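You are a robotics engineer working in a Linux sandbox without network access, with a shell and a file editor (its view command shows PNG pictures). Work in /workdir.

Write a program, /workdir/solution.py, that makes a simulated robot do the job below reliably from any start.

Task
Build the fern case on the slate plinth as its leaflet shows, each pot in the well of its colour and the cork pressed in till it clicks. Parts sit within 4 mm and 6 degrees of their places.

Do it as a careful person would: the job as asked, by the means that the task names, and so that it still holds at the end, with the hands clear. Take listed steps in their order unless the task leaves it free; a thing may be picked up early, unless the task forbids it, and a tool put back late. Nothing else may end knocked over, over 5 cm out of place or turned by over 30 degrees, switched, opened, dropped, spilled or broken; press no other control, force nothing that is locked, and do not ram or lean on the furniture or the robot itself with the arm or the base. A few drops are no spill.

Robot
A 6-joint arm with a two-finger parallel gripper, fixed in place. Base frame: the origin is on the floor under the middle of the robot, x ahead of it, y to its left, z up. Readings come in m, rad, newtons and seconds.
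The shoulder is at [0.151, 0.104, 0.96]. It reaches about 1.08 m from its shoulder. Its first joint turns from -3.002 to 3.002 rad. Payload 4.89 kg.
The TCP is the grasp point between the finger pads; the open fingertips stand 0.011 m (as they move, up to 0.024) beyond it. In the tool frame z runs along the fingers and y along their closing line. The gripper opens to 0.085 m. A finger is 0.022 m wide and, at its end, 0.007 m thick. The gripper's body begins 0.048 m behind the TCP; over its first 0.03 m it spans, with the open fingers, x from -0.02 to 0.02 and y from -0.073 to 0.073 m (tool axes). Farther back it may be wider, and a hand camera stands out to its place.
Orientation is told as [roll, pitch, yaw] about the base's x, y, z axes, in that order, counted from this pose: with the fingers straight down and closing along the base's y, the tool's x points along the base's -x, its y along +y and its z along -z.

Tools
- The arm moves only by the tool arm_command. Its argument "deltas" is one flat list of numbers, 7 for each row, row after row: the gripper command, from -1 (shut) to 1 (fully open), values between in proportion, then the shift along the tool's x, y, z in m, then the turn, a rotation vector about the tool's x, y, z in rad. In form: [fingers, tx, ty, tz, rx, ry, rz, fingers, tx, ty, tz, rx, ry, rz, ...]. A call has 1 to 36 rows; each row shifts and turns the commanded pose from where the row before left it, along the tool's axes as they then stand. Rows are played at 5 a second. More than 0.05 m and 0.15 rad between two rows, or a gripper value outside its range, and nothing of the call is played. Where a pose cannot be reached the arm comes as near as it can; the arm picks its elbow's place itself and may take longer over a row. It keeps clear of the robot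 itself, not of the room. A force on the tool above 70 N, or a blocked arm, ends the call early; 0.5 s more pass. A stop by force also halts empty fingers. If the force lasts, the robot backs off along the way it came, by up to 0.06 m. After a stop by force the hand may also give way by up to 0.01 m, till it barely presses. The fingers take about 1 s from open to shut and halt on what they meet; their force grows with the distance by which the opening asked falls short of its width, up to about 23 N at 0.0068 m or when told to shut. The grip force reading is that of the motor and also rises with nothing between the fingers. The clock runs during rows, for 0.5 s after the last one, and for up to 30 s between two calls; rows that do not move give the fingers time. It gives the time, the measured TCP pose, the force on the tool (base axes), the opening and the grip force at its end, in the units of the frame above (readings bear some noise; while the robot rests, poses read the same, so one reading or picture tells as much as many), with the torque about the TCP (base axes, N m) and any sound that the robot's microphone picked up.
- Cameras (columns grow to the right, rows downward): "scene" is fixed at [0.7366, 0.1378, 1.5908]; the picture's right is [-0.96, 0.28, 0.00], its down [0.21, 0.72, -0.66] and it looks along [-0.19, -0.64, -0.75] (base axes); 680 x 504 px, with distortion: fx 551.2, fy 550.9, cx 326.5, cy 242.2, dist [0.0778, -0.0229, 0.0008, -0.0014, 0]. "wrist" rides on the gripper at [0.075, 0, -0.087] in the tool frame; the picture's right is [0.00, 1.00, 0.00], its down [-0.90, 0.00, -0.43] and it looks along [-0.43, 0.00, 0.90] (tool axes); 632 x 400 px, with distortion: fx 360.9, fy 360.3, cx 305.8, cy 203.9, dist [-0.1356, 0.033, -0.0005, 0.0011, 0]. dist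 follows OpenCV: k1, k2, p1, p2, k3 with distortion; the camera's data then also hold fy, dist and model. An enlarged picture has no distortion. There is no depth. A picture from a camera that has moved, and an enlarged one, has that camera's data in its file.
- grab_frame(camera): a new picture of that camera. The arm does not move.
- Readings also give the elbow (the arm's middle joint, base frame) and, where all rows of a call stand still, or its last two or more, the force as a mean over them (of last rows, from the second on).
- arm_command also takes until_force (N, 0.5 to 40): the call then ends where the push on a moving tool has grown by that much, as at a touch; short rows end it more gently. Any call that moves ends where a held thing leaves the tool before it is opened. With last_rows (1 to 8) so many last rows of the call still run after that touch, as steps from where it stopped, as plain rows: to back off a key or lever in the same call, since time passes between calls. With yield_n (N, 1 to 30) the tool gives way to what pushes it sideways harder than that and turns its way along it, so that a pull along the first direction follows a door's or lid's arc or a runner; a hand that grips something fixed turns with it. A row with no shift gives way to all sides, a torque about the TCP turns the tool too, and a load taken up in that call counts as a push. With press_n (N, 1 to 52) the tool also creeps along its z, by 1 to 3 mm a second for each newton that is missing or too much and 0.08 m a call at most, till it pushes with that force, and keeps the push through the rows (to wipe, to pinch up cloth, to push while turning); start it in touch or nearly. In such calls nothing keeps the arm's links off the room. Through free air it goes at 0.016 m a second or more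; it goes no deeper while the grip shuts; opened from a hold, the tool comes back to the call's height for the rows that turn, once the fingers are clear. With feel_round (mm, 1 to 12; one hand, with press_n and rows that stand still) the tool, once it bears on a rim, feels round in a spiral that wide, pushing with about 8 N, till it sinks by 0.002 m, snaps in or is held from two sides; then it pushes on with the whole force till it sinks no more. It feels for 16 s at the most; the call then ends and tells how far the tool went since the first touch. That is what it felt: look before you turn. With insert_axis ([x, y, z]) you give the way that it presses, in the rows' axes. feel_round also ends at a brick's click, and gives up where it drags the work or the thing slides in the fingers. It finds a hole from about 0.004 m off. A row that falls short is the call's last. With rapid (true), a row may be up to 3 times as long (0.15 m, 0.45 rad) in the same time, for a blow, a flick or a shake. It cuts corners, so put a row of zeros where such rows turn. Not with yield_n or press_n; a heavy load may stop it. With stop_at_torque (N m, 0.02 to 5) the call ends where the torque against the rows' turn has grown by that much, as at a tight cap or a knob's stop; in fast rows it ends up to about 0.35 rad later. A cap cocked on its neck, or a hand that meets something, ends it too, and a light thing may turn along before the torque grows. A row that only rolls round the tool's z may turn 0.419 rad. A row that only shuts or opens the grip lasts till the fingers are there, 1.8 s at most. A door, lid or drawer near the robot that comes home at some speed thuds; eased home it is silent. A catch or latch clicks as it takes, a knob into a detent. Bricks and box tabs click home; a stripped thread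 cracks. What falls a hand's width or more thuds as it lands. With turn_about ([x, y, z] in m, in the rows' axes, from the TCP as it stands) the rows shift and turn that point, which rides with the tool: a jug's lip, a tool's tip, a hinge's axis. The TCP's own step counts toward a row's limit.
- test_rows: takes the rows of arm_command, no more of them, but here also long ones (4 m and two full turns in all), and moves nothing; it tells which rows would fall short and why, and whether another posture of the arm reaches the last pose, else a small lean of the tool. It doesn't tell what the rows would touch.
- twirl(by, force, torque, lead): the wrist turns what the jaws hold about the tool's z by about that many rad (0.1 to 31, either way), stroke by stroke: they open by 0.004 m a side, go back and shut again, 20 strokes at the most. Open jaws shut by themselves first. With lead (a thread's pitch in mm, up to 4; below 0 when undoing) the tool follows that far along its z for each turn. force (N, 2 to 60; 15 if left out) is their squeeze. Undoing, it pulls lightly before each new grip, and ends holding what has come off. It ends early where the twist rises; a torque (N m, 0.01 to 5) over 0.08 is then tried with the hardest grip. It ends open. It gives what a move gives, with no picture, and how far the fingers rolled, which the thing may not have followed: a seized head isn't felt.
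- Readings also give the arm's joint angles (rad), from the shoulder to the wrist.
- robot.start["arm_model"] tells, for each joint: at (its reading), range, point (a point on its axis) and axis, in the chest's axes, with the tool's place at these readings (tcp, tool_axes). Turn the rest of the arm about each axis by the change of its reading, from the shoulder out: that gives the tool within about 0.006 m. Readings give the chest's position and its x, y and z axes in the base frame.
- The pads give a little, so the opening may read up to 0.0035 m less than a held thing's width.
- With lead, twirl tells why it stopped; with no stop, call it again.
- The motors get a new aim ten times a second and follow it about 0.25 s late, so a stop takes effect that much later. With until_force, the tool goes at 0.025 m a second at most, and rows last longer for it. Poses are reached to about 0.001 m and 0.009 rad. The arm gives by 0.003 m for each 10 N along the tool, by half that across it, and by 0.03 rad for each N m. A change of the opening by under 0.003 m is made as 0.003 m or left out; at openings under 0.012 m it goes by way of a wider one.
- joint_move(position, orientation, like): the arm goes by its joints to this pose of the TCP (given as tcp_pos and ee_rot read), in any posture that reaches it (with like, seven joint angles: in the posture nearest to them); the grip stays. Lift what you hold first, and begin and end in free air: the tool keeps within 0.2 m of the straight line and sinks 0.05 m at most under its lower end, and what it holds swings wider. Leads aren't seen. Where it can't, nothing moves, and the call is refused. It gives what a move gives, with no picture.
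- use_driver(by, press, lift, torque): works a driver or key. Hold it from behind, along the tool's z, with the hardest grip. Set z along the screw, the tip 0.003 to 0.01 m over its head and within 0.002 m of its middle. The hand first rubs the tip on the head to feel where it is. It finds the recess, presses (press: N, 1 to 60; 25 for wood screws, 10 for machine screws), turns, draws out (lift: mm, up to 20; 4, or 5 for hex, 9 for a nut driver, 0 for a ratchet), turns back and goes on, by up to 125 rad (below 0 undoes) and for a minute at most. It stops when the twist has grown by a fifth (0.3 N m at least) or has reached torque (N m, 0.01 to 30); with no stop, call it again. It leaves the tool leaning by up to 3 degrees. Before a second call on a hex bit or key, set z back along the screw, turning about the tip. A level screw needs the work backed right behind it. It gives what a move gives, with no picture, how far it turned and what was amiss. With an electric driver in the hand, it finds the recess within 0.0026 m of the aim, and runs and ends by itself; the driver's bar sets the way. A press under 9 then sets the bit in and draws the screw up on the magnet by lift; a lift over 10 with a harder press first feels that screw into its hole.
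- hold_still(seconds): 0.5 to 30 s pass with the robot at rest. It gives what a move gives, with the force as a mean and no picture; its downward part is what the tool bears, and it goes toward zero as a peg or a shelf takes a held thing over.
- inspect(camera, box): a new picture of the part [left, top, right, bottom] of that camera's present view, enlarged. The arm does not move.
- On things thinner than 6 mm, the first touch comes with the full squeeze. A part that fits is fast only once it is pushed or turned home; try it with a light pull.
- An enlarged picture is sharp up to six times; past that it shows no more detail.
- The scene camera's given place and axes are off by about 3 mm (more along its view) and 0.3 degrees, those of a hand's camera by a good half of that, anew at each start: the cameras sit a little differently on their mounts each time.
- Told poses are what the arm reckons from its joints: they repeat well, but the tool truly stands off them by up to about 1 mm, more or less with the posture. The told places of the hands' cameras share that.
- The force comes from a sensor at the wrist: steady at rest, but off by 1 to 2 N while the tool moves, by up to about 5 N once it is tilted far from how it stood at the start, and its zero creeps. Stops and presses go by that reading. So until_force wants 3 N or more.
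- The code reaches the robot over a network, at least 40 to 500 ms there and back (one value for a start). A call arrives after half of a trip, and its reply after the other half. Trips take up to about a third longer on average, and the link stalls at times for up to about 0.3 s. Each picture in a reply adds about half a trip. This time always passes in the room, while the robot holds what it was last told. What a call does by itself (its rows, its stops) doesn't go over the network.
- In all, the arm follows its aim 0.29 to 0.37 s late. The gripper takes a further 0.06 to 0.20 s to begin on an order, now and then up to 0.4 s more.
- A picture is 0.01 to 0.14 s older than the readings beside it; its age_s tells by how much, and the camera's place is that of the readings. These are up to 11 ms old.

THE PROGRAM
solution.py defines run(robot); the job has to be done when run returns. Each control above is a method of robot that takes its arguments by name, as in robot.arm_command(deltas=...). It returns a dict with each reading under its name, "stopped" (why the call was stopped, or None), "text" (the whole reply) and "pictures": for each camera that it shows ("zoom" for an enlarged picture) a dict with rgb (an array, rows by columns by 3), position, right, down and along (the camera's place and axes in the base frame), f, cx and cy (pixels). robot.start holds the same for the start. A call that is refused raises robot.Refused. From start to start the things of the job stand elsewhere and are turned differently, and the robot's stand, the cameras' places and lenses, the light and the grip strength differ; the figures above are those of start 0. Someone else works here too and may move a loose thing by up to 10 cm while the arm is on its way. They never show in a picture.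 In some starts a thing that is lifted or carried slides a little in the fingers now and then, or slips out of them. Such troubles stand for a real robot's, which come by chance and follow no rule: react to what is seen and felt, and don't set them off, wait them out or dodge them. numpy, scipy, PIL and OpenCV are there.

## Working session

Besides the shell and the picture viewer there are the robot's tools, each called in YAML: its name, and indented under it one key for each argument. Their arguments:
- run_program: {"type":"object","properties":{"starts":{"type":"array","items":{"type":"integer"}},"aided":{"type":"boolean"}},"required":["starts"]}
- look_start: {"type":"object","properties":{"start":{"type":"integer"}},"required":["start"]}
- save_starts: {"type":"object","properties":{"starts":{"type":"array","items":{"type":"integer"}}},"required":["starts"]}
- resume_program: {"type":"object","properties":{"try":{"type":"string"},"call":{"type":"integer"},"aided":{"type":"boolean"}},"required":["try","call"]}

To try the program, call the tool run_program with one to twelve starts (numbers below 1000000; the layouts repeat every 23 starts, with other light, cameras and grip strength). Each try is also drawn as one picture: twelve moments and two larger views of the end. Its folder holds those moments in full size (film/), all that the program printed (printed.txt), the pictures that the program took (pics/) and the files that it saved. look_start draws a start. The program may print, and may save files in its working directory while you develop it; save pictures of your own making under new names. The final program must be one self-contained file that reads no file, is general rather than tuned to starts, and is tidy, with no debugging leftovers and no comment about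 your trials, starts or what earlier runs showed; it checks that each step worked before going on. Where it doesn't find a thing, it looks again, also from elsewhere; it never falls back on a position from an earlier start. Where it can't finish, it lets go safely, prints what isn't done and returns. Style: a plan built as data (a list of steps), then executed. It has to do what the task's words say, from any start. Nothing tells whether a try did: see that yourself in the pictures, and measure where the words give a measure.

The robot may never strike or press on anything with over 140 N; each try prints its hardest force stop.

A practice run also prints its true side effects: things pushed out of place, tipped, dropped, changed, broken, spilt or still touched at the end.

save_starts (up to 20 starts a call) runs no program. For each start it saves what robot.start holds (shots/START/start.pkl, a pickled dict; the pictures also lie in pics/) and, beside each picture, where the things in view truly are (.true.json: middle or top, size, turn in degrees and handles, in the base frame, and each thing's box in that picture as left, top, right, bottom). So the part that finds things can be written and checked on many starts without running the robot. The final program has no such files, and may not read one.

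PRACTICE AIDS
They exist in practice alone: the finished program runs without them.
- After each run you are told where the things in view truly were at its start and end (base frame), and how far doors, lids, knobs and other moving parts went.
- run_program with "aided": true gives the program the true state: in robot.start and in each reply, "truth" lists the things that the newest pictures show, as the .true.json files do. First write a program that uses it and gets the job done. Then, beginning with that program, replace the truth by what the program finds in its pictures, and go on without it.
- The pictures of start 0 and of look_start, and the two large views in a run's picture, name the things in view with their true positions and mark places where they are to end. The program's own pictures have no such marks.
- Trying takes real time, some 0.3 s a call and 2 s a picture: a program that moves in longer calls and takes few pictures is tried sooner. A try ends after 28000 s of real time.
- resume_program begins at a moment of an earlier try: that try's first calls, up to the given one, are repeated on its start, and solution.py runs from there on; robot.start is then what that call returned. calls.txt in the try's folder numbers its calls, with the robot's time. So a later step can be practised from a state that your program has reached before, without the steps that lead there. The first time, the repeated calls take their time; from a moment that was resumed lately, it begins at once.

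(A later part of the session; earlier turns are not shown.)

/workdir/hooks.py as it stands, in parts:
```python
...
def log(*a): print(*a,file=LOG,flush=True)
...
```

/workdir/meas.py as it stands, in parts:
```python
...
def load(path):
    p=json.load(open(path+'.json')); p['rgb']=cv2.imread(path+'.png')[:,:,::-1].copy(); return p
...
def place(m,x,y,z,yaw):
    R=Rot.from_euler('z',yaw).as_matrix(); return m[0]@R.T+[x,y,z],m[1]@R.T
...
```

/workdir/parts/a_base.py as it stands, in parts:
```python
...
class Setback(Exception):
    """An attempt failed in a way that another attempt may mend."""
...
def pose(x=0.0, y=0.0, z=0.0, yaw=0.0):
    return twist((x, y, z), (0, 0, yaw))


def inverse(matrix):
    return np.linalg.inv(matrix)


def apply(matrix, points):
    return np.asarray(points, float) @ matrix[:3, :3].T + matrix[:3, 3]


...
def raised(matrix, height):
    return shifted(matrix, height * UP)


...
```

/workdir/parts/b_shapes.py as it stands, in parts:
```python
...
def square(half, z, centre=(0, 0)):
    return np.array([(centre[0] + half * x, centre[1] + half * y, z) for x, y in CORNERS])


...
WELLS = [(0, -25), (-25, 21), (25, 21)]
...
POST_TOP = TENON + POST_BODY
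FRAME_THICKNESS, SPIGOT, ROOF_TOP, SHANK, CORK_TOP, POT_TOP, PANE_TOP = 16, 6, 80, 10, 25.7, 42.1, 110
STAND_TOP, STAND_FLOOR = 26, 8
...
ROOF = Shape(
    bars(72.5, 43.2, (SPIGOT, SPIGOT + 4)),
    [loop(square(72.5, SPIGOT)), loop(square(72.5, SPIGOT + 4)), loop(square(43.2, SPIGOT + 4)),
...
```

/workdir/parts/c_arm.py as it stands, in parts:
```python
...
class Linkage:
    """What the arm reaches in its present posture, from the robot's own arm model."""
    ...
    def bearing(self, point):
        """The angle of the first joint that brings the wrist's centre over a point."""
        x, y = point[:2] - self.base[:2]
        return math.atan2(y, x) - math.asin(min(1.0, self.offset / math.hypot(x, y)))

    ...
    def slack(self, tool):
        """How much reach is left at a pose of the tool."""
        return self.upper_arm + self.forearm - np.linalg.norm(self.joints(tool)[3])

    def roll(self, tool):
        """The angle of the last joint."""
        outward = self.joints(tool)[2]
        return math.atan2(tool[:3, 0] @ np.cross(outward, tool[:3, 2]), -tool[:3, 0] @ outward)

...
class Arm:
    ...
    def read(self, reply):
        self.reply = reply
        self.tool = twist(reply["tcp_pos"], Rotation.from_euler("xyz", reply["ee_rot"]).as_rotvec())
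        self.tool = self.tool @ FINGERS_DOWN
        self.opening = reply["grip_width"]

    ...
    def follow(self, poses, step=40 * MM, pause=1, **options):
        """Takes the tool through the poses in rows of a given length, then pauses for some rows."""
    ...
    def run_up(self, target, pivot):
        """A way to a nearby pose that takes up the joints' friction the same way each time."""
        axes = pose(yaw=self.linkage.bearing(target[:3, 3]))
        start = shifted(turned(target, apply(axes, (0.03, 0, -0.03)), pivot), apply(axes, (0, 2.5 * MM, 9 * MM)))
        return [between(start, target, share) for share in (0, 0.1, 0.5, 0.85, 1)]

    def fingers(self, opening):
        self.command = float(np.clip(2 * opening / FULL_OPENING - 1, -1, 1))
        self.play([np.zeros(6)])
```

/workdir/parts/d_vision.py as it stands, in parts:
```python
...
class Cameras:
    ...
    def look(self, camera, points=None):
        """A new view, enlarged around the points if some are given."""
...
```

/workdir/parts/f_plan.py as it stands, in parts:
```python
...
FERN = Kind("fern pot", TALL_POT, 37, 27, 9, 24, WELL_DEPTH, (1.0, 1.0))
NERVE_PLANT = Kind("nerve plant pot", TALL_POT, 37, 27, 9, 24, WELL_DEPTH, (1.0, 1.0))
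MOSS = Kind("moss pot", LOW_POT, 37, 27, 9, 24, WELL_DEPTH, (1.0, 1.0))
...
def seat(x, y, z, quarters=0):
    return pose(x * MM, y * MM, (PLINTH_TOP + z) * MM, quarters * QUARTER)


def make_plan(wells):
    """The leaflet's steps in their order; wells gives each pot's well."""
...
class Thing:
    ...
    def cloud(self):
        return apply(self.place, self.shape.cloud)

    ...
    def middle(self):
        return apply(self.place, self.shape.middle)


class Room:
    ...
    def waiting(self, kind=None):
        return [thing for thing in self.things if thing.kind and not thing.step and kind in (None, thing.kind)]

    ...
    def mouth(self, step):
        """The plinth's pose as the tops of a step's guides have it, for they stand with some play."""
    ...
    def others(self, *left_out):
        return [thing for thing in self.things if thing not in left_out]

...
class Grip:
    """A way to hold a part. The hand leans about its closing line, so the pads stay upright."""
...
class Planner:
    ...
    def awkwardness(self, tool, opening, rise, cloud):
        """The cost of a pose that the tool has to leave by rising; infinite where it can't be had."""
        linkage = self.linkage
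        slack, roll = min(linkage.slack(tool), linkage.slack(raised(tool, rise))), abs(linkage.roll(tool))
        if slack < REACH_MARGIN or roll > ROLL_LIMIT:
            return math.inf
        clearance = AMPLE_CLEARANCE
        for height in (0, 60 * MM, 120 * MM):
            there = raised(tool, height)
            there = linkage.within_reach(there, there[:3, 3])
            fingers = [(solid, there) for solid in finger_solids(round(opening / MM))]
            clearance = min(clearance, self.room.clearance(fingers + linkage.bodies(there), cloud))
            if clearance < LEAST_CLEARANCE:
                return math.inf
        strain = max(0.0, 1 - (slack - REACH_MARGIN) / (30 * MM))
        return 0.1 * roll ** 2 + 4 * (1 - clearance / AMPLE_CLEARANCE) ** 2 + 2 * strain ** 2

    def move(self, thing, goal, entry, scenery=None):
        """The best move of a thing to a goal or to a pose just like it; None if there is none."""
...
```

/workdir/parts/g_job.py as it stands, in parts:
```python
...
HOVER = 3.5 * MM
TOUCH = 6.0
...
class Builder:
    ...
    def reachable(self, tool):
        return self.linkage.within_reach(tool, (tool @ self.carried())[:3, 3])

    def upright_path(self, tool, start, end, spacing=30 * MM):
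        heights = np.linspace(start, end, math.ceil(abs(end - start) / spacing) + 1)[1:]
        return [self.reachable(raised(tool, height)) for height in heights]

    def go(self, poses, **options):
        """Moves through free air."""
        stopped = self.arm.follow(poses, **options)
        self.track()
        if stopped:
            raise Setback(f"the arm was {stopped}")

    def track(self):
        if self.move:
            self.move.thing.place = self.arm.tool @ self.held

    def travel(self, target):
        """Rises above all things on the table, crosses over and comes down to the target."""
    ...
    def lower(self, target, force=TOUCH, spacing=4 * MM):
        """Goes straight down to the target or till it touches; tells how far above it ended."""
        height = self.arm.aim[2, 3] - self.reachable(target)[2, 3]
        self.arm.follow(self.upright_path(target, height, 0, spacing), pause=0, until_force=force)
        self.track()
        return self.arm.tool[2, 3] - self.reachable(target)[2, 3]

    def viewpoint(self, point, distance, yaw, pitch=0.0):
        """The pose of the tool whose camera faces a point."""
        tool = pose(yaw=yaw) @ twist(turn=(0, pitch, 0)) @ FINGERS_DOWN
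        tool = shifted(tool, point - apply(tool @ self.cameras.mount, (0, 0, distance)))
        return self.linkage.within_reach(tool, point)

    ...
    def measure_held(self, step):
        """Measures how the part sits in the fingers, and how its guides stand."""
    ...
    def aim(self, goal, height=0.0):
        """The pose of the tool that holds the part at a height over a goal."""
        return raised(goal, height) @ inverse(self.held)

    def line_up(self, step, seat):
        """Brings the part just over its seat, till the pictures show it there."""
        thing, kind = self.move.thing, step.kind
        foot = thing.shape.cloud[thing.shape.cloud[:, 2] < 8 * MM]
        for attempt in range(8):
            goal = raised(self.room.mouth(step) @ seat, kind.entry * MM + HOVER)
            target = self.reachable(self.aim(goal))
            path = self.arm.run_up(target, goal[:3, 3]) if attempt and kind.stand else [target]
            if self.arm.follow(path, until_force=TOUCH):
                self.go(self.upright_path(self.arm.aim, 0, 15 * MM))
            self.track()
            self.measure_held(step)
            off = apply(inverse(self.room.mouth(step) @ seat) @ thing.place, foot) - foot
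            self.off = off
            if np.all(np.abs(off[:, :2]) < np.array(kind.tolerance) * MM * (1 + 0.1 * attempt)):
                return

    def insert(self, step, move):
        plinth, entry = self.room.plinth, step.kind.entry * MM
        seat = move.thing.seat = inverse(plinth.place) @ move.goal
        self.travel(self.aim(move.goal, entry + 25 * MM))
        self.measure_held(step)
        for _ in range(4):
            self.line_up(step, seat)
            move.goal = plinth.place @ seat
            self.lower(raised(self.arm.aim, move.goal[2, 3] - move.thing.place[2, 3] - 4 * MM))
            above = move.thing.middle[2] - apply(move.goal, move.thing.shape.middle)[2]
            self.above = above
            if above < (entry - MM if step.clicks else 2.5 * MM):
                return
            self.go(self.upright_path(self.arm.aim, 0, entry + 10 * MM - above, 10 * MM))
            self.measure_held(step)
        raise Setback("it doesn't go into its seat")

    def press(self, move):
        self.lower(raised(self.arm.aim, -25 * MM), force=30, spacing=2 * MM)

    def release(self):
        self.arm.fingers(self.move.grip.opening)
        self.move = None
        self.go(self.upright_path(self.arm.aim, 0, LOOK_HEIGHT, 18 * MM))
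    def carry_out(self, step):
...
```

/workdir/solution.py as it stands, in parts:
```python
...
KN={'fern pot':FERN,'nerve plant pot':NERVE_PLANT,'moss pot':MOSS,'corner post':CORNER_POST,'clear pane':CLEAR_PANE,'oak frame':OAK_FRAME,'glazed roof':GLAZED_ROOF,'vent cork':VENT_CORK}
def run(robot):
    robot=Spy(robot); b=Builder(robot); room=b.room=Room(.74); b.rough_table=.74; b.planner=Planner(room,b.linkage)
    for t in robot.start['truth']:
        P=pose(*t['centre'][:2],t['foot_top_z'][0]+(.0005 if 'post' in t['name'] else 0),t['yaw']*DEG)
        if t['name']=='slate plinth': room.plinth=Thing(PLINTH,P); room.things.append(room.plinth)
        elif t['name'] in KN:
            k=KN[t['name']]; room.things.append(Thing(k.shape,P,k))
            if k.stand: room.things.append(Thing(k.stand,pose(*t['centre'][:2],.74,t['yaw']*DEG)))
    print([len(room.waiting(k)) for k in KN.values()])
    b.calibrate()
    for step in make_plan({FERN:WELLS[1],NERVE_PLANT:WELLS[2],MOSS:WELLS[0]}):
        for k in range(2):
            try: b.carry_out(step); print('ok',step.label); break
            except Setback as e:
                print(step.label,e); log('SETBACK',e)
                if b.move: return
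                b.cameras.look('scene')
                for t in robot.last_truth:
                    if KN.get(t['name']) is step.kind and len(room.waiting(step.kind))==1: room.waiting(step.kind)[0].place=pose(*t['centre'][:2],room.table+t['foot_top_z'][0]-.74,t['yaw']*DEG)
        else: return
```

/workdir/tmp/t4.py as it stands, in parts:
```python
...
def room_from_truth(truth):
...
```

View /workdir/runs/011_start4/film.png

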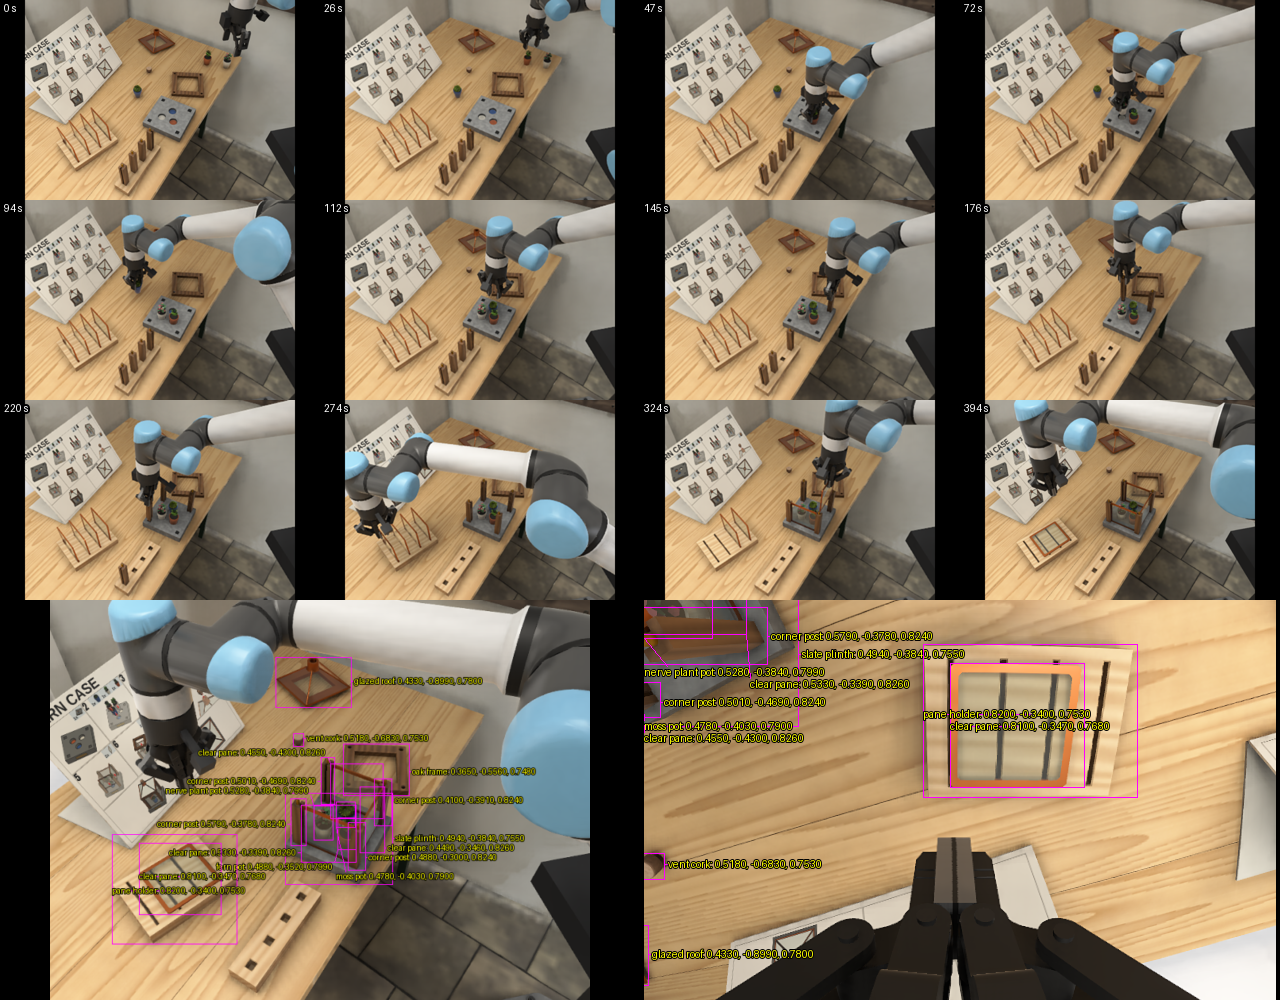

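```bash
cd /workdir && grep -h "heard" runs/01[01]*/log.txt | sed 's/.*\({.heard\)/\1/' | cut -c1-300; grep -h "left the tool" runs/011*/log.txt | grep " c" | sed 's/.*measured one//' | cut -c1-300; for r in 010_start0 011_start1 011_start2 011_start3 011_start4; do echo $r; awk '/carry_out/{n=$3 $4 $5; f=1} /= measure_held/&&f{print n, $4,$5,$6,$8,$9,$10; f=0}' runs/$r/log.txt | tr '\n' ';'; echo; done; python3 fv.py 011_start3 230 239 243
```

```text
{'heard': 'snap', 'stopped in row 12': "the force on the tool changed by as much as was asked; the commanded pose now lies on the row's line, as far along as the tool got"}
{'heard': 'pop', 'stopped in row 11': "the force on the tool changed by as much as was asked; the commanded pose now lies on the row's line, as far along as the tool got"}
{'heard': 'snap'}
'}

'}

010_start0
fernpot (0.31 -0.06 0.99 -0.35 -0.11 0.09);nerveplantpot (-0.58 -0.08 1.04 -0.33 0.04 0.20);mosspot (-0.26 -0.09 0.43 -0.44 0.13 -0.32);frontleftpost (-0.59 -0.03 0.56 0.22 -0.29 -0.02);frontrightpost (0.18 0.07 1.66 -0.03 -0.30 0.05);backrightpost (-0.12 0.22 0.98 -0.51 -0.14 0.03);backleftpost (-0.18 -0.02 0.71 -0.36 -0.17 0.22);backpane (-0.10 -0.00 0.08 -0.05 0.58 -0.19);leftpane (-0.92 0.07 0.94 0.07 0.08 -0.18);frontpane (0.80 -0.08 -0.30 -0.02 0.54 -0.22);rightpane (-0.52 -0.01 1.14 0.06 -0.09 -0.25);oakframe (-0.05 -0.23 -3.29 0.56 -0.35 -0.32);
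011_start1
fernpot (-0.55 -0.52 -0.25 0.25 -0.01 -0.43);nerveplantpot (0.73 -0.45 0.13 0.45 -0.36 0.20);mosspot (0.59 -0.48 -0.65 -0.03 -0.16 -0.49);frontleftpost (-0.88 -0.39 0.47 -0.19 0.03 -0.01);frontrightpost (-0.01 -0.39 1.53 0.04 -0.21 0.12);backrightpost (-0.23 -0.33 0.62 0.16 -0.15 0.19);backleftpost (-0.33 -0.53 -1.32 0.01 -0.87 0.08);backpane (-0.33 -0.39 0.17 -0.00 -0.01 0.06);leftpane (-0.53 -0.45 0.44 0.08 -0.35 0.08);frontpane (-0.12 -0.47 -2.47 -0.03 0.18 0.01);rightpane (-0.29 -0.50 0.06 0.05 0.18 0.01);oakframe (0.40 -0.58 -4.33 0.67 0.78 -0.01);
011_start2
fernpot (0.19 -0.68 0.24 0.19 -0.31 0.02);nerveplantpot (-0.05 -0.67 0.17 0.16 -0.01 0.20);mosspot (-0.37 -0.66 -0.91 -0.21 -0.03 -0.29);frontleftpost (-0.01 -0.57 0.80 -0.02 -0.43 0.08);frontrightpost (-0.55 -0.48 0.91 0.12 0.12 0.34);backrightpost (-0.84 -0.42 1.04 0.07 -0.24 0.09);backleftpost (-0.63 -0.56 0.67 0.04 0.01 -0.09);backpane (-0.36 -0.73 -0.62 -0.04 0.47 0.07);leftpane (-0.75 -0.74 -0.78 0.06 -0.05 -0.01);
011_start3
fernpot (-0.41 0.88 0.01 -0.32 -0.11 0.08);nerveplantpot (-0.13 0.90 -0.36 -0.14 -0.03 0.01);mosspot (0.39 0.92 -1.47 0.12 -0.27 0.08);frontleftpost (-0.30 1.01 0.64 -0.25 0.23 -0.06);frontrightpost (-0.38 1.15 -0.16 -0.29 -0.07 -0.02);backrightpost (-0.49 0.88 -0.10 -0.26 -0.12 0.10);backleftpost (0.47 0.92 -0.21 -0.15 -0.07 -0.24);backpane (-1.13 0.84 0.12 0.14 -0.15 -0.08);leftpane (0.55 0.79 -0.41 0.02 0.10 -0.11);frontpane (-0.53 0.91 0.40 0.17 -0.14 -0.01);rightpane (0.54 0.82 -0.18 0.08 -0.21 -0.03);oakframe (-0.83 0.47 -0.75 0.29 -0.08 0.33);roof (-0.34 0.85 0.51 0.13 -0.36 -0.20);cork (0.30 0.80 -0.01 -0.23 0.06 -0.01);cork (0.09 0.82 0.79 -0.20 0.27 -0.10);
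011_start4
fernpot (0.25 -1.20 0.53 -0.03 -0.17 0.28);nerveplantpot (-0.58 -1.16 0.12 -0.35 0.08 -0.11);mosspot (0.35 -1.17 -0.98 0.16 0.01 -0.01);frontleftpost (-0.23 -0.61 0.93 -0.19 -0.29 0.09);frontrightpost (0.31 -1.20 0.22 0.47 0.21 0.51);backrightpost (-0.84 -1.18 0.62 0.32 0.11 0.01);backleftpost (-0.07 -1.17 0.15 0.38 0.32 0.18);backpane (0.13 -1.21 0.38 0.08 0.00 0.14);leftpane (0.08 -1.25 -0.72 -0.07 0.11 0.15);frontpane (-0.24 -1.14 -0.51 0.10 -0.25 0.18);
```

View /workdir/tmp/f.png

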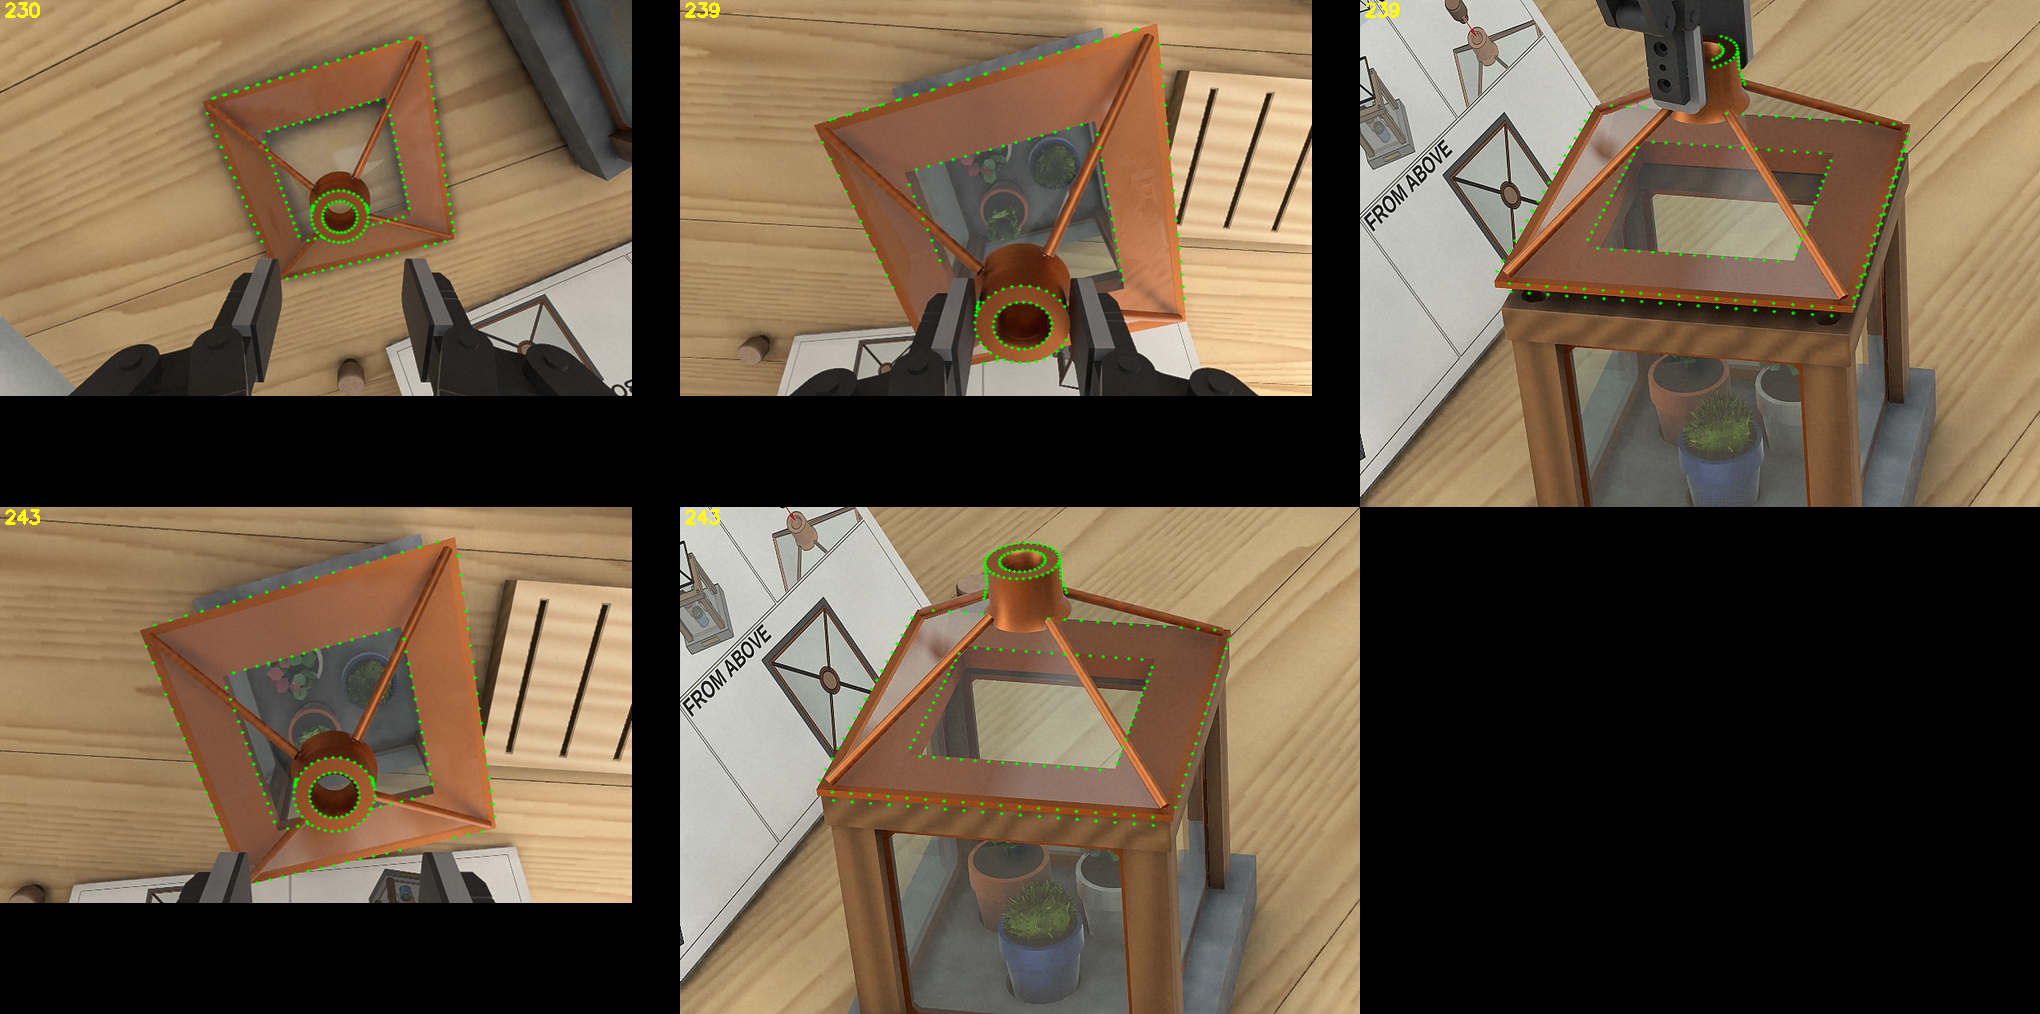

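```bash
cd /workdir && python3 - <<'E'
s=open('parts/b_shapes.py').read()
s=s.replace("PANE_TOP = 16, 6, 80,","PANE_TOP = 16, 8, 80,").replace("SPIGOT + 4","SPIGOT + 2.6").replace("72.5","71.9")
open('parts/b_shapes.py','w').write(s)
E
cat > tmp/t9.py <<'E'
__name__='m'
exec(open('/workdir/tmp/t4.py').read())
for s in range(12):
    d=pickle.load(open(f'runs/007_start{s}/survey.pkl','rb'))
    room=room_from_truth(d['truth']); L=Linkage(d['start'])
    plan=make_plan({FERN:WELLS[1],NERVE_PLANT:WELLS[2],MOSS:WELLS[0]})
    o=[]
    for st in plan[7:]:
        g=Grip(st.kind,0,0,0); o.append(round(1e3*L.slack(raised(room.plinth.place@st.seat@g.tool,st.kind.entry*MM+.004))))
    print(s,o,[round(1e3*L.slack(raised(t.place@Grip(CLEAR_PANE,0,0,0).tool,.025))) for t in room.waiting(CLEAR_PANE)],L.base.round(3),round(L.upper_arm+L.forearm,4),round(L.hand,3),round(L.wrist,3),round(L.offset,3),'plinth r %.3f'%np.hypot(*(room.plinth.place[:2,3]-L.base[:2])),np.round(d['start']['chest position'],3))
    if s==2:
        st=plan[9]
        for lean in range(0,50,10): print('  ',lean,[round(1e3*L.slack(raised(room.plinth.place@st.seat@Grip(st.kind,az,0,lean*DEG).tool,st.kind.entry*MM+.004))) for az in (0,math.pi)])
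print(d['start']['arm_model'])
E
python3 tmp/t9.py
```

```text
0 [161, 86, 58, 131, 132, 110, 102] [96, 117, 136, 153] [ 0.06 -0.    0.96] 0.817 0.242 0.1 0.134 plinth r 0.764 [ 0.   -0.    0.96]
1 [272, 216, 163, 215, 244, 217, 208] [34, 62, 89, 114] [0.06 0.   0.96] 0.8169 0.242 0.1 0.134 plinth r 0.648 [-0.    0.    0.96]
2 [112, 50, -1, 57, 76, 55, 47] [-7, 2, 7, 12] [0.06 0.   0.96] 0.817 0.242 0.1 0.134 plinth r 0.823 [0.   0.   0.96]
   0 [-1, -1]
   10 [1, -6]
   20 [4, -10]
   30 [7, -14]
   40 [10, -20]
3 [204, 156, 213, 265, 237, 210, 201] [150, 174, 196, 215] [ 0.06 -0.    0.96] 0.817 0.242 0.1 0.134 plinth r 0.656 [-0.   -0.    0.96]
4 [279, 332, 276, 226, 309, 279, 268] [37, 65, 91, 117] [0.06 0.   0.96] 0.817 0.242 0.1 0.134 plinth r 0.579 [0.   0.   0.96]
5 [98, 141, 207, 161, 176, 152, 144] [73, 77, 79, 78] [0.06 0.   0.96] 0.817 0.242 0.1 0.134 plinth r 0.719 [-0.    0.    0.96]
6 [92, 48, 112, 159, 126, 103, 95] [88, 101, 112, 121] [0.06 0.   0.96] 0.817 0.242 0.1 0.134 plinth r 0.771 [0.   0.   0.96]
7 [261, 230, 160, 189, 237, 211, 201] [-23, 16, 54, 90] [ 0.06 -0.    0.96] 0.817 0.242 0.1 0.134 plinth r 0.655 [-0.   -0.    0.96]
8 [131, 60, 90, 164, 135, 112, 104] [40, 73, 104, 135] [0.06 0.   0.96] 0.8171 0.242 0.1 0.134 plinth r 0.762 [-0.    0.    0.96]
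9 [110, 154, 220, 173, 189, 165, 156] [59, 85, 110, 133] [0.06 0.   0.96] 0.817 0.242 0.1 0.134 plinth r 0.705 [-0.   -0.    0.96]
10 [111, 128, 205, 187, 183, 158, 150] [145, 162, 176, 189] [ 0.06 -0.    0.96] 0.817 0.242 0.1 0.134 plinth r 0.712 [-0.   -0.    0.96]
11 [140, 98, 31, 70, 107, 85, 78] [19, 40, 59, 76] [0.06 0.   0.96] 0.817 0.242 0.1 0.134 plinth r 0.790 [ 0.   -0.    0.96]
{'at': [-0.76027, -0.02129, 0.0, 1.71601, 1.69384, 1.56905, -0.76114], 'range': [[-2.96706, 2.96706], [-1.65806, 1.95477], [0.0, 0.0], [0.03491, 2.86234], [-1.15192, 4.76475], [-2.96706, 2.96706], [-3.05433, 3.05433]], 'point': [[0.06, 0.0, 0.0], [0.1551, 0.1, 0.0], [0.1551, 0.1, 0.0], [0.0583, 0.0113, 0.4249], [0.3402, -0.2567, 0.3764], [0.4277, -0.1647, 0.3764], [0.5002, -0.2334, 0.2763]], 'axis': [[0.0, 0.0, 1.0], [0.6891, 0.7247, 0.0], [0.0, 0.0, 0.0], [0.6891, 0.7247, 0.0], [-0.6891, -0.7247, 0.0], [-0.7247, 0.6891, 0.0009], [0.0006, 0.0019, -1.0]], 'slides': [False, False, False, False, False, False, False], 'tcp': [0.5003, -0.2332, 0.1343], 'tool_axes': [[-1.0, -0.0009, -0.0006], [-0.0009, 1.0, 0.0019], [0.0006, 0.0019, -1.0]]}
```

```bash
cd /workdir && python3 - <<'E'
s=open('parts/f_plan.py').read()
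s=s.replace('''        slack, roll = min(linkage.slack(tool), linkage.slack(raised(tool, rise))), abs(linkage.roll(tool))
        if slack < REACH_MARGIN or roll > ROLL_LIMIT:''','''        slack, roll = linkage.slack(raised(tool, rise)), abs(linkage.roll(tool))
        if linkage.slack(tool) < REACH_MARGIN or slack < -15 * MM or roll > ROLL_LIMIT:''')
open('parts/f_plan.py','w').write(s)
s=open('parts/g_job.py').read()
a=s.index('    def line_up('); b=s.index('    def press')
s=s[:a]+'''    def line_up(self, step, seat):
        """Brings the part just over its seat, till the pictures show it there; gives the tool's pose."""
        thing, kind = self.move.thing, step.kind
        foot = thing.shape.cloud[thing.shape.cloud[:, 2] < 2 * MM]
        for attempt in range(8):
            goal = raised(self.room.mouth(step) @ seat, kind.entry * MM + HOVER)
            upright = self.aim(goal)
            target = self.reachable(upright)
            path = self.arm.run_up(target, goal[:3, 3]) if attempt and kind.stand else [target]
            if self.arm.follow(path, until_force=TOUCH):
                self.go(self.upright_path(self.arm.aim, 0, 15 * MM))
                self.measure_held(step)
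                continue
            self.track()
            self.measure_held(step)
            off = apply(inverse(self.room.mouth(step) @ seat) @ thing.place, foot) - foot
            self.off = off
            if np.all(np.abs(off[:, :2]) < np.array(kind.tolerance) * MM * (1 + 0.1 * attempt)):
                self.arm.aim = target
                return upright
        raise Setback("it can't be lined up with its seat")

    def insert(self, step, move):
        plinth, entry = self.room.plinth, step.kind.entry * MM
        seat = move.thing.seat = inverse(plinth.place) @ move.goal
        self.travel(self.aim(move.goal, entry + 25 * MM))
        self.measure_held(step)
        for _ in range(4):
            upright = self.line_up(step, seat)
            move.goal = plinth.place @ seat
            self.lower(raised(upright, move.goal[2, 3] - move.thing.place[2, 3] - 4 * MM))
            above = move.thing.middle[2] - apply(move.goal, move.thing.shape.middle)[2]
            self.above = above
            if above < (entry - MM if step.clicks else 2.5 * MM):
                return
            self.go(self.upright_path(upright, above - entry - HOVER, 8 * MM, 10 * MM))
            self.measure_held(step)
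        raise Setback("it doesn't go into its seat")

'''+s[b:]
s=s.replace('''        if stopped:
            raise Setback(f"the arm was {stopped}")''','''        if stopped:
            raise Setback(f"the arm was {stopped}")''')
open('parts/g_job.py','w').write(s)
s=open('solution.py').read()
a=s.index('    for step in make_plan')
s=s[:a]+'''    for step in make_plan({FERN:WELLS[1],NERVE_PLANT:WELLS[2],MOSS:WELLS[0]}):
        for k in range(3):
            try: b.carry_out(step); break
            except Setback as e:
                print(step.label,str(e)[:70]); log('SETBACK',e)
                if b.move and b.arm.opening>1.5*MM: return
                thing=b.chosen.thing; was=b.was; b.move=None; b.arm.fingers(.06)
                b.cameras.look('wrist'); b.cameras.look('scene',apply(was,square(150,30)*MM))
                b.travel(b.viewpoint(was[:3,3],.38,b.linkage.bearing(was[:3,3]))); b.cameras.look('wrist')
                ts=[t for t in robot.last_truth if KN.get(t['name']) is step.kind and all(np.linalg.norm(np.array(t['centre'])-o.middle)>.008 for o in room.others(thing) if o.kind is step.kind)]
                print(np.round(was[:3,3],3),[(t['centre'],t['yaw'],t['tilt']) for t in ts])
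                if not ts or ts[0]['tilt']>5: return
                t=ts[0]; thing.place=pose(*t['centre'][:2],room.table+t['foot_top_z'][0]-.74,t['yaw']*DEG)
        else: return
    print('all done')
_pick=Builder.pick
def pick(s,m): s.chosen=m; s.was=m.thing.place; _pick(s,m)
Builder.pick=pick
'''
s=s.replace("    print([len(room.waiting(k)) for k in KN.values()])\n","")
open('solution.py','w').write(s)
E
```

```text
(no output)
```

run_program:
  starts: [25,5,6,7,8,9,10,11]
  aided: true

```text
start 25: the program ran to its end; ended at 447 s after 312 calls; force stops 0; side effects: none; picture: runs/012_start25/film.png
truly, at the start (base frame, m): slate plinth middle [0.723, -0.487, 0.755], turned 57.0 degrees; fern pot middle [0.27, -0.66, 0.778], turned -141.0 degrees; nerve plant pot middle [0.384, -0.804, 0.778], turned 74.0 degrees; moss pot middle [0.437, -0.743, 0.769], turned -163.0 degrees; corner post middle [0.747, -0.238, 0.819], turned -45.0 degrees; corner post middle [0.711, -0.273, 0.819], turned -135.0 degrees; corner post middle [0.676, -0.308, 0.819], turned -135.0 degrees; corner post middle [0.64, -0.343, 0.819], turned 135.0 degrees; clear pane middle [0.937, -0.272, 0.803], turned -29.0 degrees; clear pane middle [0.915, -0.31, 0.803], turned -29.0 degrees; clear pane middle [0.894, -0.349, 0.803], turned -29.0 degrees; clear pane middle [0.872, -0.387, 0.803], turned -29.0 degrees; oak frame middle [0.405, -0.538, 0.748], turned 112.0 degrees; glazed roof middle [0.562, -0.677, 0.78], turned -133.0 degrees; vent cork middle [0.587, -0.831, 0.753], turned 77.0 degrees; post holder middle [0.694, -0.291, 0.753], turned -135.0 degrees
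truly, at the end (base frame, m): slate plinth middle [0.723, -0.487, 0.755], turned 57.0 degrees; fern pot middle [0.692, -0.497, 0.799], turned -108.0 degrees; nerve plant pot middle [0.719, -0.455, 0.799], turned 41.0 degrees; moss pot middle [0.745, -0.501, 0.79], turned -124.0 degrees; corner post middle [0.64, -0.504, 0.824], turned -33.0 degrees; corner post middle [0.807, -0.47, 0.824], turned 147.0 degrees; corner post middle [0.706, -0.404, 0.824], turned -123.0 degrees; corner post middle [0.74, -0.57, 0.824], turned 57.0 degrees; clear pane middle [0.774, -0.519, 0.826], turned -124.0 degrees; clear pane middle [0.757, -0.438, 0.826], turned -33.0 degrees; clear pane middle [0.69, -0.537, 0.826], turned -33.0 degrees; clear pane middle [0.674, -0.454, 0.826], turned -124.0 degrees; oak frame middle [0.723, -0.487, 0.89], turned 147.0 degrees; glazed roof middle [0.722, -0.487, 0.93], turned -123.0 degrees; vent cork middle [0.722, -0.487, 0.973], turned 102.0 degrees; fern case leaflet middle [0.852, -0.702, 0.873], turned -132.0 degrees
all done

start 5: the program ran to its end; ended at 529 s after 306 calls; force stops 0; side effects: none; picture: runs/012_start5/film.png
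truly, at the start (base frame, m): slate plinth middle [0.578, -0.498, 0.755], turned -144.0 degrees; fern pot middle [0.251, -0.683, 0.778], turned -4.0 degrees; nerve plant pot middle [0.505, -0.915, 0.778], turned 38.0 degrees; moss pot middle [0.318, -0.875, 0.769], turned 13.0 degrees; corner post middle [0.722, -0.202, 0.819], turned -55.0 degrees; corner post middle [0.681, -0.231, 0.819], turned -145.0 degrees; corner post middle [0.64, -0.259, 0.819], turned -145.0 degrees; corner post middle [0.598, -0.287, 0.819], turned 125.0 degrees; clear pane middle [0.824, -0.343, 0.803], turned -31.0 degrees; clear pane middle [0.802, -0.38, 0.803], turned -31.0 degrees; clear pane middle [0.779, -0.418, 0.803], turned -31.0 degrees; clear pane middle [0.757, -0.456, 0.803], turned -31.0 degrees; oak frame middle [0.327, -0.55, 0.748], turned -129.0 degrees; glazed roof middle [0.474, -0.702, 0.78], turned -112.0 degrees; vent cork middle [0.657, -0.617, 0.753], turned -138.0 degrees; post holder middle [0.66, -0.245, 0.753], turned -145.0 degrees
truly, at the end (base frame, m): slate plinth middle [0.578, -0.498, 0.755], turned -144.0 degrees; fern pot middle [0.61, -0.5, 0.799], turned 21.0 degrees; nerve plant pot middle [0.57, -0.53, 0.799], turned 110.0 degrees; moss pot middle [0.563, -0.479, 0.79], turned 34.0 degrees; corner post middle [0.591, -0.414, 0.824], turned -144.0 degrees; corner post middle [0.661, -0.512, 0.824], turned 125.0 degrees; corner post middle [0.494, -0.484, 0.824], turned -55.0 degrees; corner post middle [0.564, -0.582, 0.824], turned 36.0 degrees; clear pane middle [0.613, -0.547, 0.826], turned -144.0 degrees; clear pane middle [0.626, -0.464, 0.826], turned -55.0 degrees; clear pane middle [0.543, -0.45, 0.826], turned -144.0 degrees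; clear pane middle [0.529, -0.534, 0.826], turned -54.0 degrees; oak frame middle [0.578, -0.499, 0.89], turned -144.0 degrees; glazed roof middle [0.577, -0.499, 0.93], turned -54.0 degrees; vent cork middle [0.577, -0.499, 0.973], turned -25.0 degrees; fern case leaflet middle [0.835, -0.673, 0.873], turned -128.0 degrees
all done

start 6: the program ran to its end; ended at 465 s after 309 calls; force stops 0; side effects: none; picture: runs/012_start6/film.png
truly, at the start (base frame, m): slate plinth middle [0.65, -0.497, 0.755], turned 150.0 degrees; fern pot middle [0.488, -0.394, 0.778], turned -97.0 degrees; nerve plant pot middle [0.237, -0.68, 0.778], turned -170.0 degrees; moss pot middle [0.552, -0.764, 0.769], turned 97.0 degrees; corner post middle [0.653, -0.177, 0.819], turned -33.0 degrees; corner post middle [0.626, -0.218, 0.819], turned -123.0 degrees; corner post middle [0.598, -0.26, 0.819], turned -123.0 degrees; corner post middle [0.571, -0.302, 0.819], turned 147.0 degrees; clear pane middle [0.835, -0.277, 0.803], turned -39.0 degrees; clear pane middle [0.808, -0.311, 0.803], turned -39.0 degrees; clear pane middle [0.78, -0.345, 0.803], turned -39.0 degrees; clear pane middle [0.752, -0.379, 0.803], turned -39.0 degrees; oak frame middle [0.342, -0.531, 0.748], turned -88.0 degrees; glazed roof middle [0.485, -0.66, 0.78], turned -137.0 degrees; vent cork middle [0.395, -0.722, 0.753], turned -102.0 degrees; post holder middle [0.612, -0.239, 0.753], turned -123.0 degrees
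truly, at the end (base frame, m): slate plinth middle [0.65, -0.497, 0.755], turned 150.0 degrees; fern pot middle [0.662, -0.528, 0.799], turned -90.0 degrees; nerve plant pot middle [0.619, -0.503, 0.799], turned -134.0 degrees; moss pot middle [0.664, -0.476, 0.79], turned 49.0 degrees; corner post middle [0.628, -0.416, 0.824], turned -119.0 degrees; corner post middle [0.732, -0.475, 0.824], turned 150.0 degrees; corner post middle [0.568, -0.52, 0.824], turned -30.0 degrees; corner post middle [0.672, -0.579, 0.824], turned 60.0 degrees; clear pane middle [0.62, -0.55, 0.826], turned -30.0 degrees; clear pane middle [0.702, -0.528, 0.826], turned -120.0 degrees; clear pane middle [0.68, -0.446, 0.826], turned -30.0 degrees; clear pane middle [0.598, -0.468, 0.826], turned -120.0 degrees; oak frame middle [0.651, -0.497, 0.89], turned -30.0 degrees; glazed roof middle [0.651, -0.498, 0.93], turned -120.0 degrees; vent cork middle [0.651, -0.498, 0.973], turned -47.0 degrees; fern case leaflet middle [0.869, -0.653, 0.873], turned -141.0 degrees
all done

start 7: the program ran to its end; ended at 447 s after 292 calls; force stops 0; side effects: none; picture: runs/012_start7/film.png
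truly, at the start (base frame, m): slate plinth middle [0.593, -0.381, 0.755], turned 32.0 degrees; fern pot middle [0.457, -0.676, 0.778], turned 156.0 degrees; nerve plant pot middle [0.425, -0.754, 0.778], turned -3.0 degrees; moss pot middle [0.618, -0.797, 0.769], turned 141.0 degrees; corner post middle [0.777, -0.15, 0.819], turned -45.0 degrees; corner post middle [0.741, -0.185, 0.819], turned -135.0 degrees; corner post middle [0.706, -0.22, 0.819], turned -135.0 degrees; corner post middle [0.67, -0.255, 0.819], turned 135.0 degrees; clear pane middle [0.933, -0.334, 0.803], turned -83.0 degrees; clear pane middle [0.889, -0.339, 0.803], turned -83.0 degrees; clear pane middle [0.845, -0.345, 0.803], turned -83.0 degrees; clear pane middle [0.802, -0.35, 0.803], turned -83.0 degrees; oak frame middle [0.393, -0.543, 0.748], turned 144.0 degrees; glazed roof middle [0.512, -0.884, 0.78], turned 28.0 degrees; vent cork middle [0.307, -0.659, 0.753], turned -62.0 degrees
truly, at the end (base frame, m): slate plinth middle [0.593, -0.381, 0.755], turned 32.0 degrees; fern pot middle [0.561, -0.377, 0.799], turned -177.0 degrees; nerve plant pot middle [0.602, -0.349, 0.799], turned 93.0 degrees; moss pot middle [0.606, -0.402, 0.79], turned -58.0 degrees; corner post middle [0.51, -0.362, 0.824], turned -58.0 degrees; corner post middle [0.675, -0.399, 0.824], turned 122.0 degrees; corner post middle [0.611, -0.298, 0.824], turned -148.0 degrees; corner post middle [0.574, -0.464, 0.824], turned 32.0 degrees; clear pane middle [0.643, -0.348, 0.826], turned -58.0 degrees; clear pane middle [0.625, -0.432, 0.826], turned 33.0 degrees; clear pane middle [0.56, -0.33, 0.826], turned 33.0 degrees; clear pane middle [0.541, -0.413, 0.826], turned -58.0 degrees; oak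 frame middle [0.592, -0.381, 0.89], turned 123.0 degrees; glazed roof middle [0.593, -0.381, 0.93], turned 33.0 degrees; vent cork middle [0.593, -0.381, 0.973], turned -30.0 degrees; post holder middle [0.723, -0.202, 0.753], turned -135.0 degrees
all done

start 8: the program ran to its end; ended at 459 s after 300 calls; force stops 0; side effects: none; picture: runs/012_start8/film.png
truly, at the start (base frame, m): slate plinth middle [0.725, -0.372, 0.755], turned 129.0 degrees; fern pot middle [0.395, -0.562, 0.778], turned -146.0 degrees; nerve plant pot middle [0.529, -0.22, 0.778], turned 160.0 degrees; moss pot middle [0.407, -0.639, 0.769], turned -123.0 degrees; corner post middle [0.751, -0.09, 0.819], turned -45.0 degrees; corner post middle [0.715, -0.125, 0.819], turned -135.0 degrees; corner post middle [0.68, -0.161, 0.819], turned -135.0 degrees; corner post middle [0.645, -0.196, 0.819], turned 135.0 degrees; clear pane middle [0.919, -0.147, 0.803], turned -60.0 degrees; clear pane middle [0.881, -0.169, 0.803], turned -60.0 degrees; clear pane middle [0.843, -0.192, 0.803], turned -60.0 degrees; clear pane middle [0.805, -0.214, 0.803], turned -60.0 degrees; oak frame middle [0.428, -0.386, 0.748], turned -136.0 degrees; glazed roof middle [0.549, -0.557, 0.78], turned -134.0 degrees; vent cork middle [0.59, -0.717, 0.753], turned 157.0 degrees
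truly, at the end (base frame, m): slate plinth middle [0.725, -0.372, 0.755], turned 129.0 degrees; fern pot middle [0.724, -0.405, 0.799], turned -112.0 degrees; nerve plant pot middle [0.693, -0.365, 0.799], turned 158.0 degrees; moss pot middle [0.744, -0.356, 0.79], turned -6.0 degrees; corner post middle [0.734, -0.287, 0.824], turned -141.0 degrees; corner post middle [0.81, -0.381, 0.824], turned 129.0 degrees; corner post middle [0.641, -0.362, 0.824], turned -51.0 degrees; corner post middle [0.716, -0.456, 0.824], turned 39.0 degrees; clear pane middle [0.679, -0.41, 0.826], turned -51.0 degrees; clear pane middle [0.763, -0.418, 0.826], turned 39.0 degrees; clear pane middle [0.773, -0.335, 0.826], turned -51.0 degrees; clear pane middle [0.688, -0.324, 0.826], turned 39.0 degrees; oak frame middle [0.725, -0.372, 0.89], turned -141.0 degrees; glazed roof middle [0.725, -0.372, 0.93], turned -141.0 degrees; vent cork middle [0.725, -0.372, 0.973], turned 158.0 degrees; fern case leaflet middle [0.943, -0.494, 0.873], turned -128.0 degrees
all done

start 9: the program ran to its end; ended at 52 s after 34 calls; force stops 0; side effects: none; picture: runs/012_start9/film.png
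truly, at the start (base frame, m): slate plinth middle [0.624, -0.423, 0.755], turned -137.0 degrees; fern pot middle [0.619, -0.78, 0.778], turned -100.0 degrees; moss pot middle [0.438, -0.759, 0.769], turned -37.0 degrees; corner post middle [0.674, -0.126, 0.819], turned -42.0 degrees; corner post middle [0.641, -0.163, 0.819], turned -132.0 degrees; corner post middle [0.607, -0.2, 0.819], turned -132.0 degrees; corner post middle [0.574, -0.238, 0.819], turned 138.0 degrees; clear pane middle [0.875, -0.248, 0.803], turned -55.0 degrees; clear pane middle [0.839, -0.273, 0.803], turned -55.0 degrees; clear pane middle [0.803, -0.298, 0.803], turned -55.0 degrees; clear pane middle [0.767, -0.323, 0.803], turned -55.0 degrees; oak frame middle [0.397, -0.494, 0.748], turned -136.0 degrees; glazed roof middle [0.501, -0.644, 0.78], turned -142.0 degrees; post holder middle [0.624, -0.182, 0.753], turned -132.0 degrees; pane holder middle [0.821, -0.286, 0.753], turned -145.0 degrees; thumb button middle [0.97, 0.006, 0.748], turned -135.0 degrees
truly, at the end (base frame, m): slate plinth middle [0.624, -0.423, 0.755], turned -137.0 degrees; fern pot middle [0.657, -0.421, 0.799], turned -91.0 degrees; nerve plant pot middle [0.258, -0.562, 0.778], turned 177.0 degrees; moss pot middle [0.438, -0.759, 0.769], turned -37.0 degrees; corner post middle [0.674, -0.126, 0.819], turned -42.0 degrees; corner post middle [0.641, -0.163, 0.819], turned -132.0 degrees; corner post middle [0.607, -0.2, 0.819], turned -132.0 degrees; corner post middle [0.574, -0.238, 0.819], turned 138.0 degrees; clear pane middle [0.875, -0.248, 0.803], turned -55.0 degrees; clear pane middle [0.839, -0.273, 0.803], turned -55.0 degrees; clear pane middle [0.803, -0.298, 0.803], turned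 -55.0 degrees; clear pane middle [0.767, -0.323, 0.803], turned -55.0 degrees; oak frame middle [0.397, -0.494, 0.748], turned -136.0 degrees; glazed roof middle [0.501, -0.644, 0.78], turned -142.0 degrees; vent cork middle [0.203, -0.585, 0.753], turned -139.0 degrees; fern case leaflet middle [0.902, -0.533, 0.873], turned -137.0 degrees
nerve plant pot no grip is free and within reach
[ 0.619 -0.78   0.74 ] []

start 10: the program ran to its end; ended at 337 s after 214 calls; force stops 0; side effects: case pane is still touched; picture: runs/012_start10/film.png
truly, at the start (base frame, m): slate plinth middle [0.596, -0.469, 0.755], turned -163.0 degrees; fern pot middle [0.203, -0.554, 0.778], turned 76.0 degrees; nerve plant pot middle [0.479, -0.299, 0.778], turned -164.0 degrees; moss pot middle [0.389, -0.748, 0.769], turned -150.0 degrees; corner post middle [0.704, -0.105, 0.819], turned -39.0 degrees; corner post middle [0.672, -0.144, 0.819], turned -129.0 degrees; corner post middle [0.641, -0.183, 0.819], turned -129.0 degrees; corner post middle [0.61, -0.222, 0.819], turned 141.0 degrees; clear pane middle [0.797, -0.205, 0.803], turned -40.0 degrees; clear pane middle [0.769, -0.238, 0.803], turned -40.0 degrees; clear pane middle [0.741, -0.272, 0.803], turned -40.0 degrees; clear pane middle [0.712, -0.306, 0.803], turned -40.0 degrees; oak frame middle [0.357, -0.531, 0.748], turned -133.0 degrees; glazed roof middle [0.48, -0.655, 0.78], turned -123.0 degrees; vent cork middle [0.259, -0.701, 0.753], turned -119.0 degrees
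truly, at the end (base frame, m): slate plinth middle [0.596, -0.469, 0.755], turned -163.0 degrees; fern pot middle [0.626, -0.483, 0.799], turned 121.0 degrees; nerve plant pot middle [0.578, -0.496, 0.799], turned -118.0 degrees; moss pot middle [0.588, -0.446, 0.79], turned -150.0 degrees; corner post middle [0.636, -0.395, 0.824], turned -164.0 degrees; corner post middle [0.671, -0.51, 0.824], turned 107.0 degrees; corner post middle [0.522, -0.429, 0.824], turned -73.0 degrees; corner post middle [0.556, -0.544, 0.824], turned 17.0 degrees; clear pane middle [0.614, -0.527, 0.826], turned 16.0 degrees; clear pane middle [0.654, -0.455, 0.945], turned -74.0 degrees; clear pane middle [0.741, -0.272, 0.803], turned -40.0 degrees; clear pane middle [0.712, -0.306, 0.803], turned -40.0 degrees; oak frame middle [0.357, -0.531, 0.748], turned -133.0 degrees; glazed roof middle [0.48, -0.655, 0.78], turned -123.0 degrees; vent cork middle [0.259, -0.701, 0.753], turned -119.0 degrees; fern case leaflet middle [0.725, -0.715, 0.873], turned -135.0 degrees
left pane it doesn't go into its seat

start 11: the program ran to its end; ended at 436 s after 285 calls; force stops 0; side effects: none; picture: runs/012_start11/film.png
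truly, at the start (base frame, m): slate plinth middle [0.712, -0.447, 0.755], turned 41.0 degrees; fern pot middle [0.45, -0.762, 0.778], turned 82.0 degrees; nerve plant pot middle [0.587, -0.287, 0.778], turned -136.0 degrees; moss pot middle [0.298, -0.653, 0.769], turned 83.0 degrees; corner post middle [0.771, -0.096, 0.819], turned -62.0 degrees; corner post middle [0.727, -0.12, 0.819], turned -152.0 degrees; corner post middle [0.683, -0.144, 0.819], turned -152.0 degrees; corner post middle [0.639, -0.168, 0.819], turned 118.0 degrees; clear pane middle [0.929, -0.205, 0.803], turned -43.0 degrees; clear pane middle [0.899, -0.237, 0.803], turned -43.0 degrees; clear pane middle [0.869, -0.269, 0.803], turned -43.0 degrees; clear pane middle [0.839, -0.301, 0.803], turned -43.0 degrees; oak frame middle [0.427, -0.406, 0.748], turned -130.0 degrees; glazed roof middle [0.532, -0.609, 0.78], turned -174.0 degrees; vent cork middle [0.611, -0.346, 0.753], turned 35.0 degrees; post holder middle [0.705, -0.132, 0.753], turned -152.0 degrees
truly, at the end (base frame, m): slate plinth middle [0.712, -0.447, 0.755], turned 41.0 degrees; fern pot middle [0.679, -0.449, 0.799], turned 100.0 degrees; nerve plant pot middle [0.717, -0.415, 0.799], turned -63.0 degrees; moss pot middle [0.729, -0.466, 0.79], turned 118.0 degrees; corner post middle [0.628, -0.441, 0.824], turned -49.0 degrees; corner post middle [0.797, -0.453, 0.824], turned 131.0 degrees; corner post middle [0.718, -0.362, 0.824], turned -139.0 degrees; corner post middle [0.707, -0.532, 0.824], turned 41.0 degrees; clear pane middle [0.757, -0.408, 0.826], turned -49.0 degrees; clear pane middle [0.752, -0.492, 0.826], turned 41.0 degrees; clear pane middle [0.667, -0.487, 0.826], turned -49.0 degrees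; clear pane middle [0.673, -0.401, 0.826], turned 41.0 degrees; oak frame middle [0.713, -0.448, 0.89], turned -139.0 degrees; glazed roof middle [0.712, -0.448, 0.93], turned -139.0 degrees; vent cork middle [0.712, -0.448, 0.973], turned 28.0 degrees; fern case leaflet middle [0.891, -0.604, 0.873], turned -132.0 degrees
all done
```

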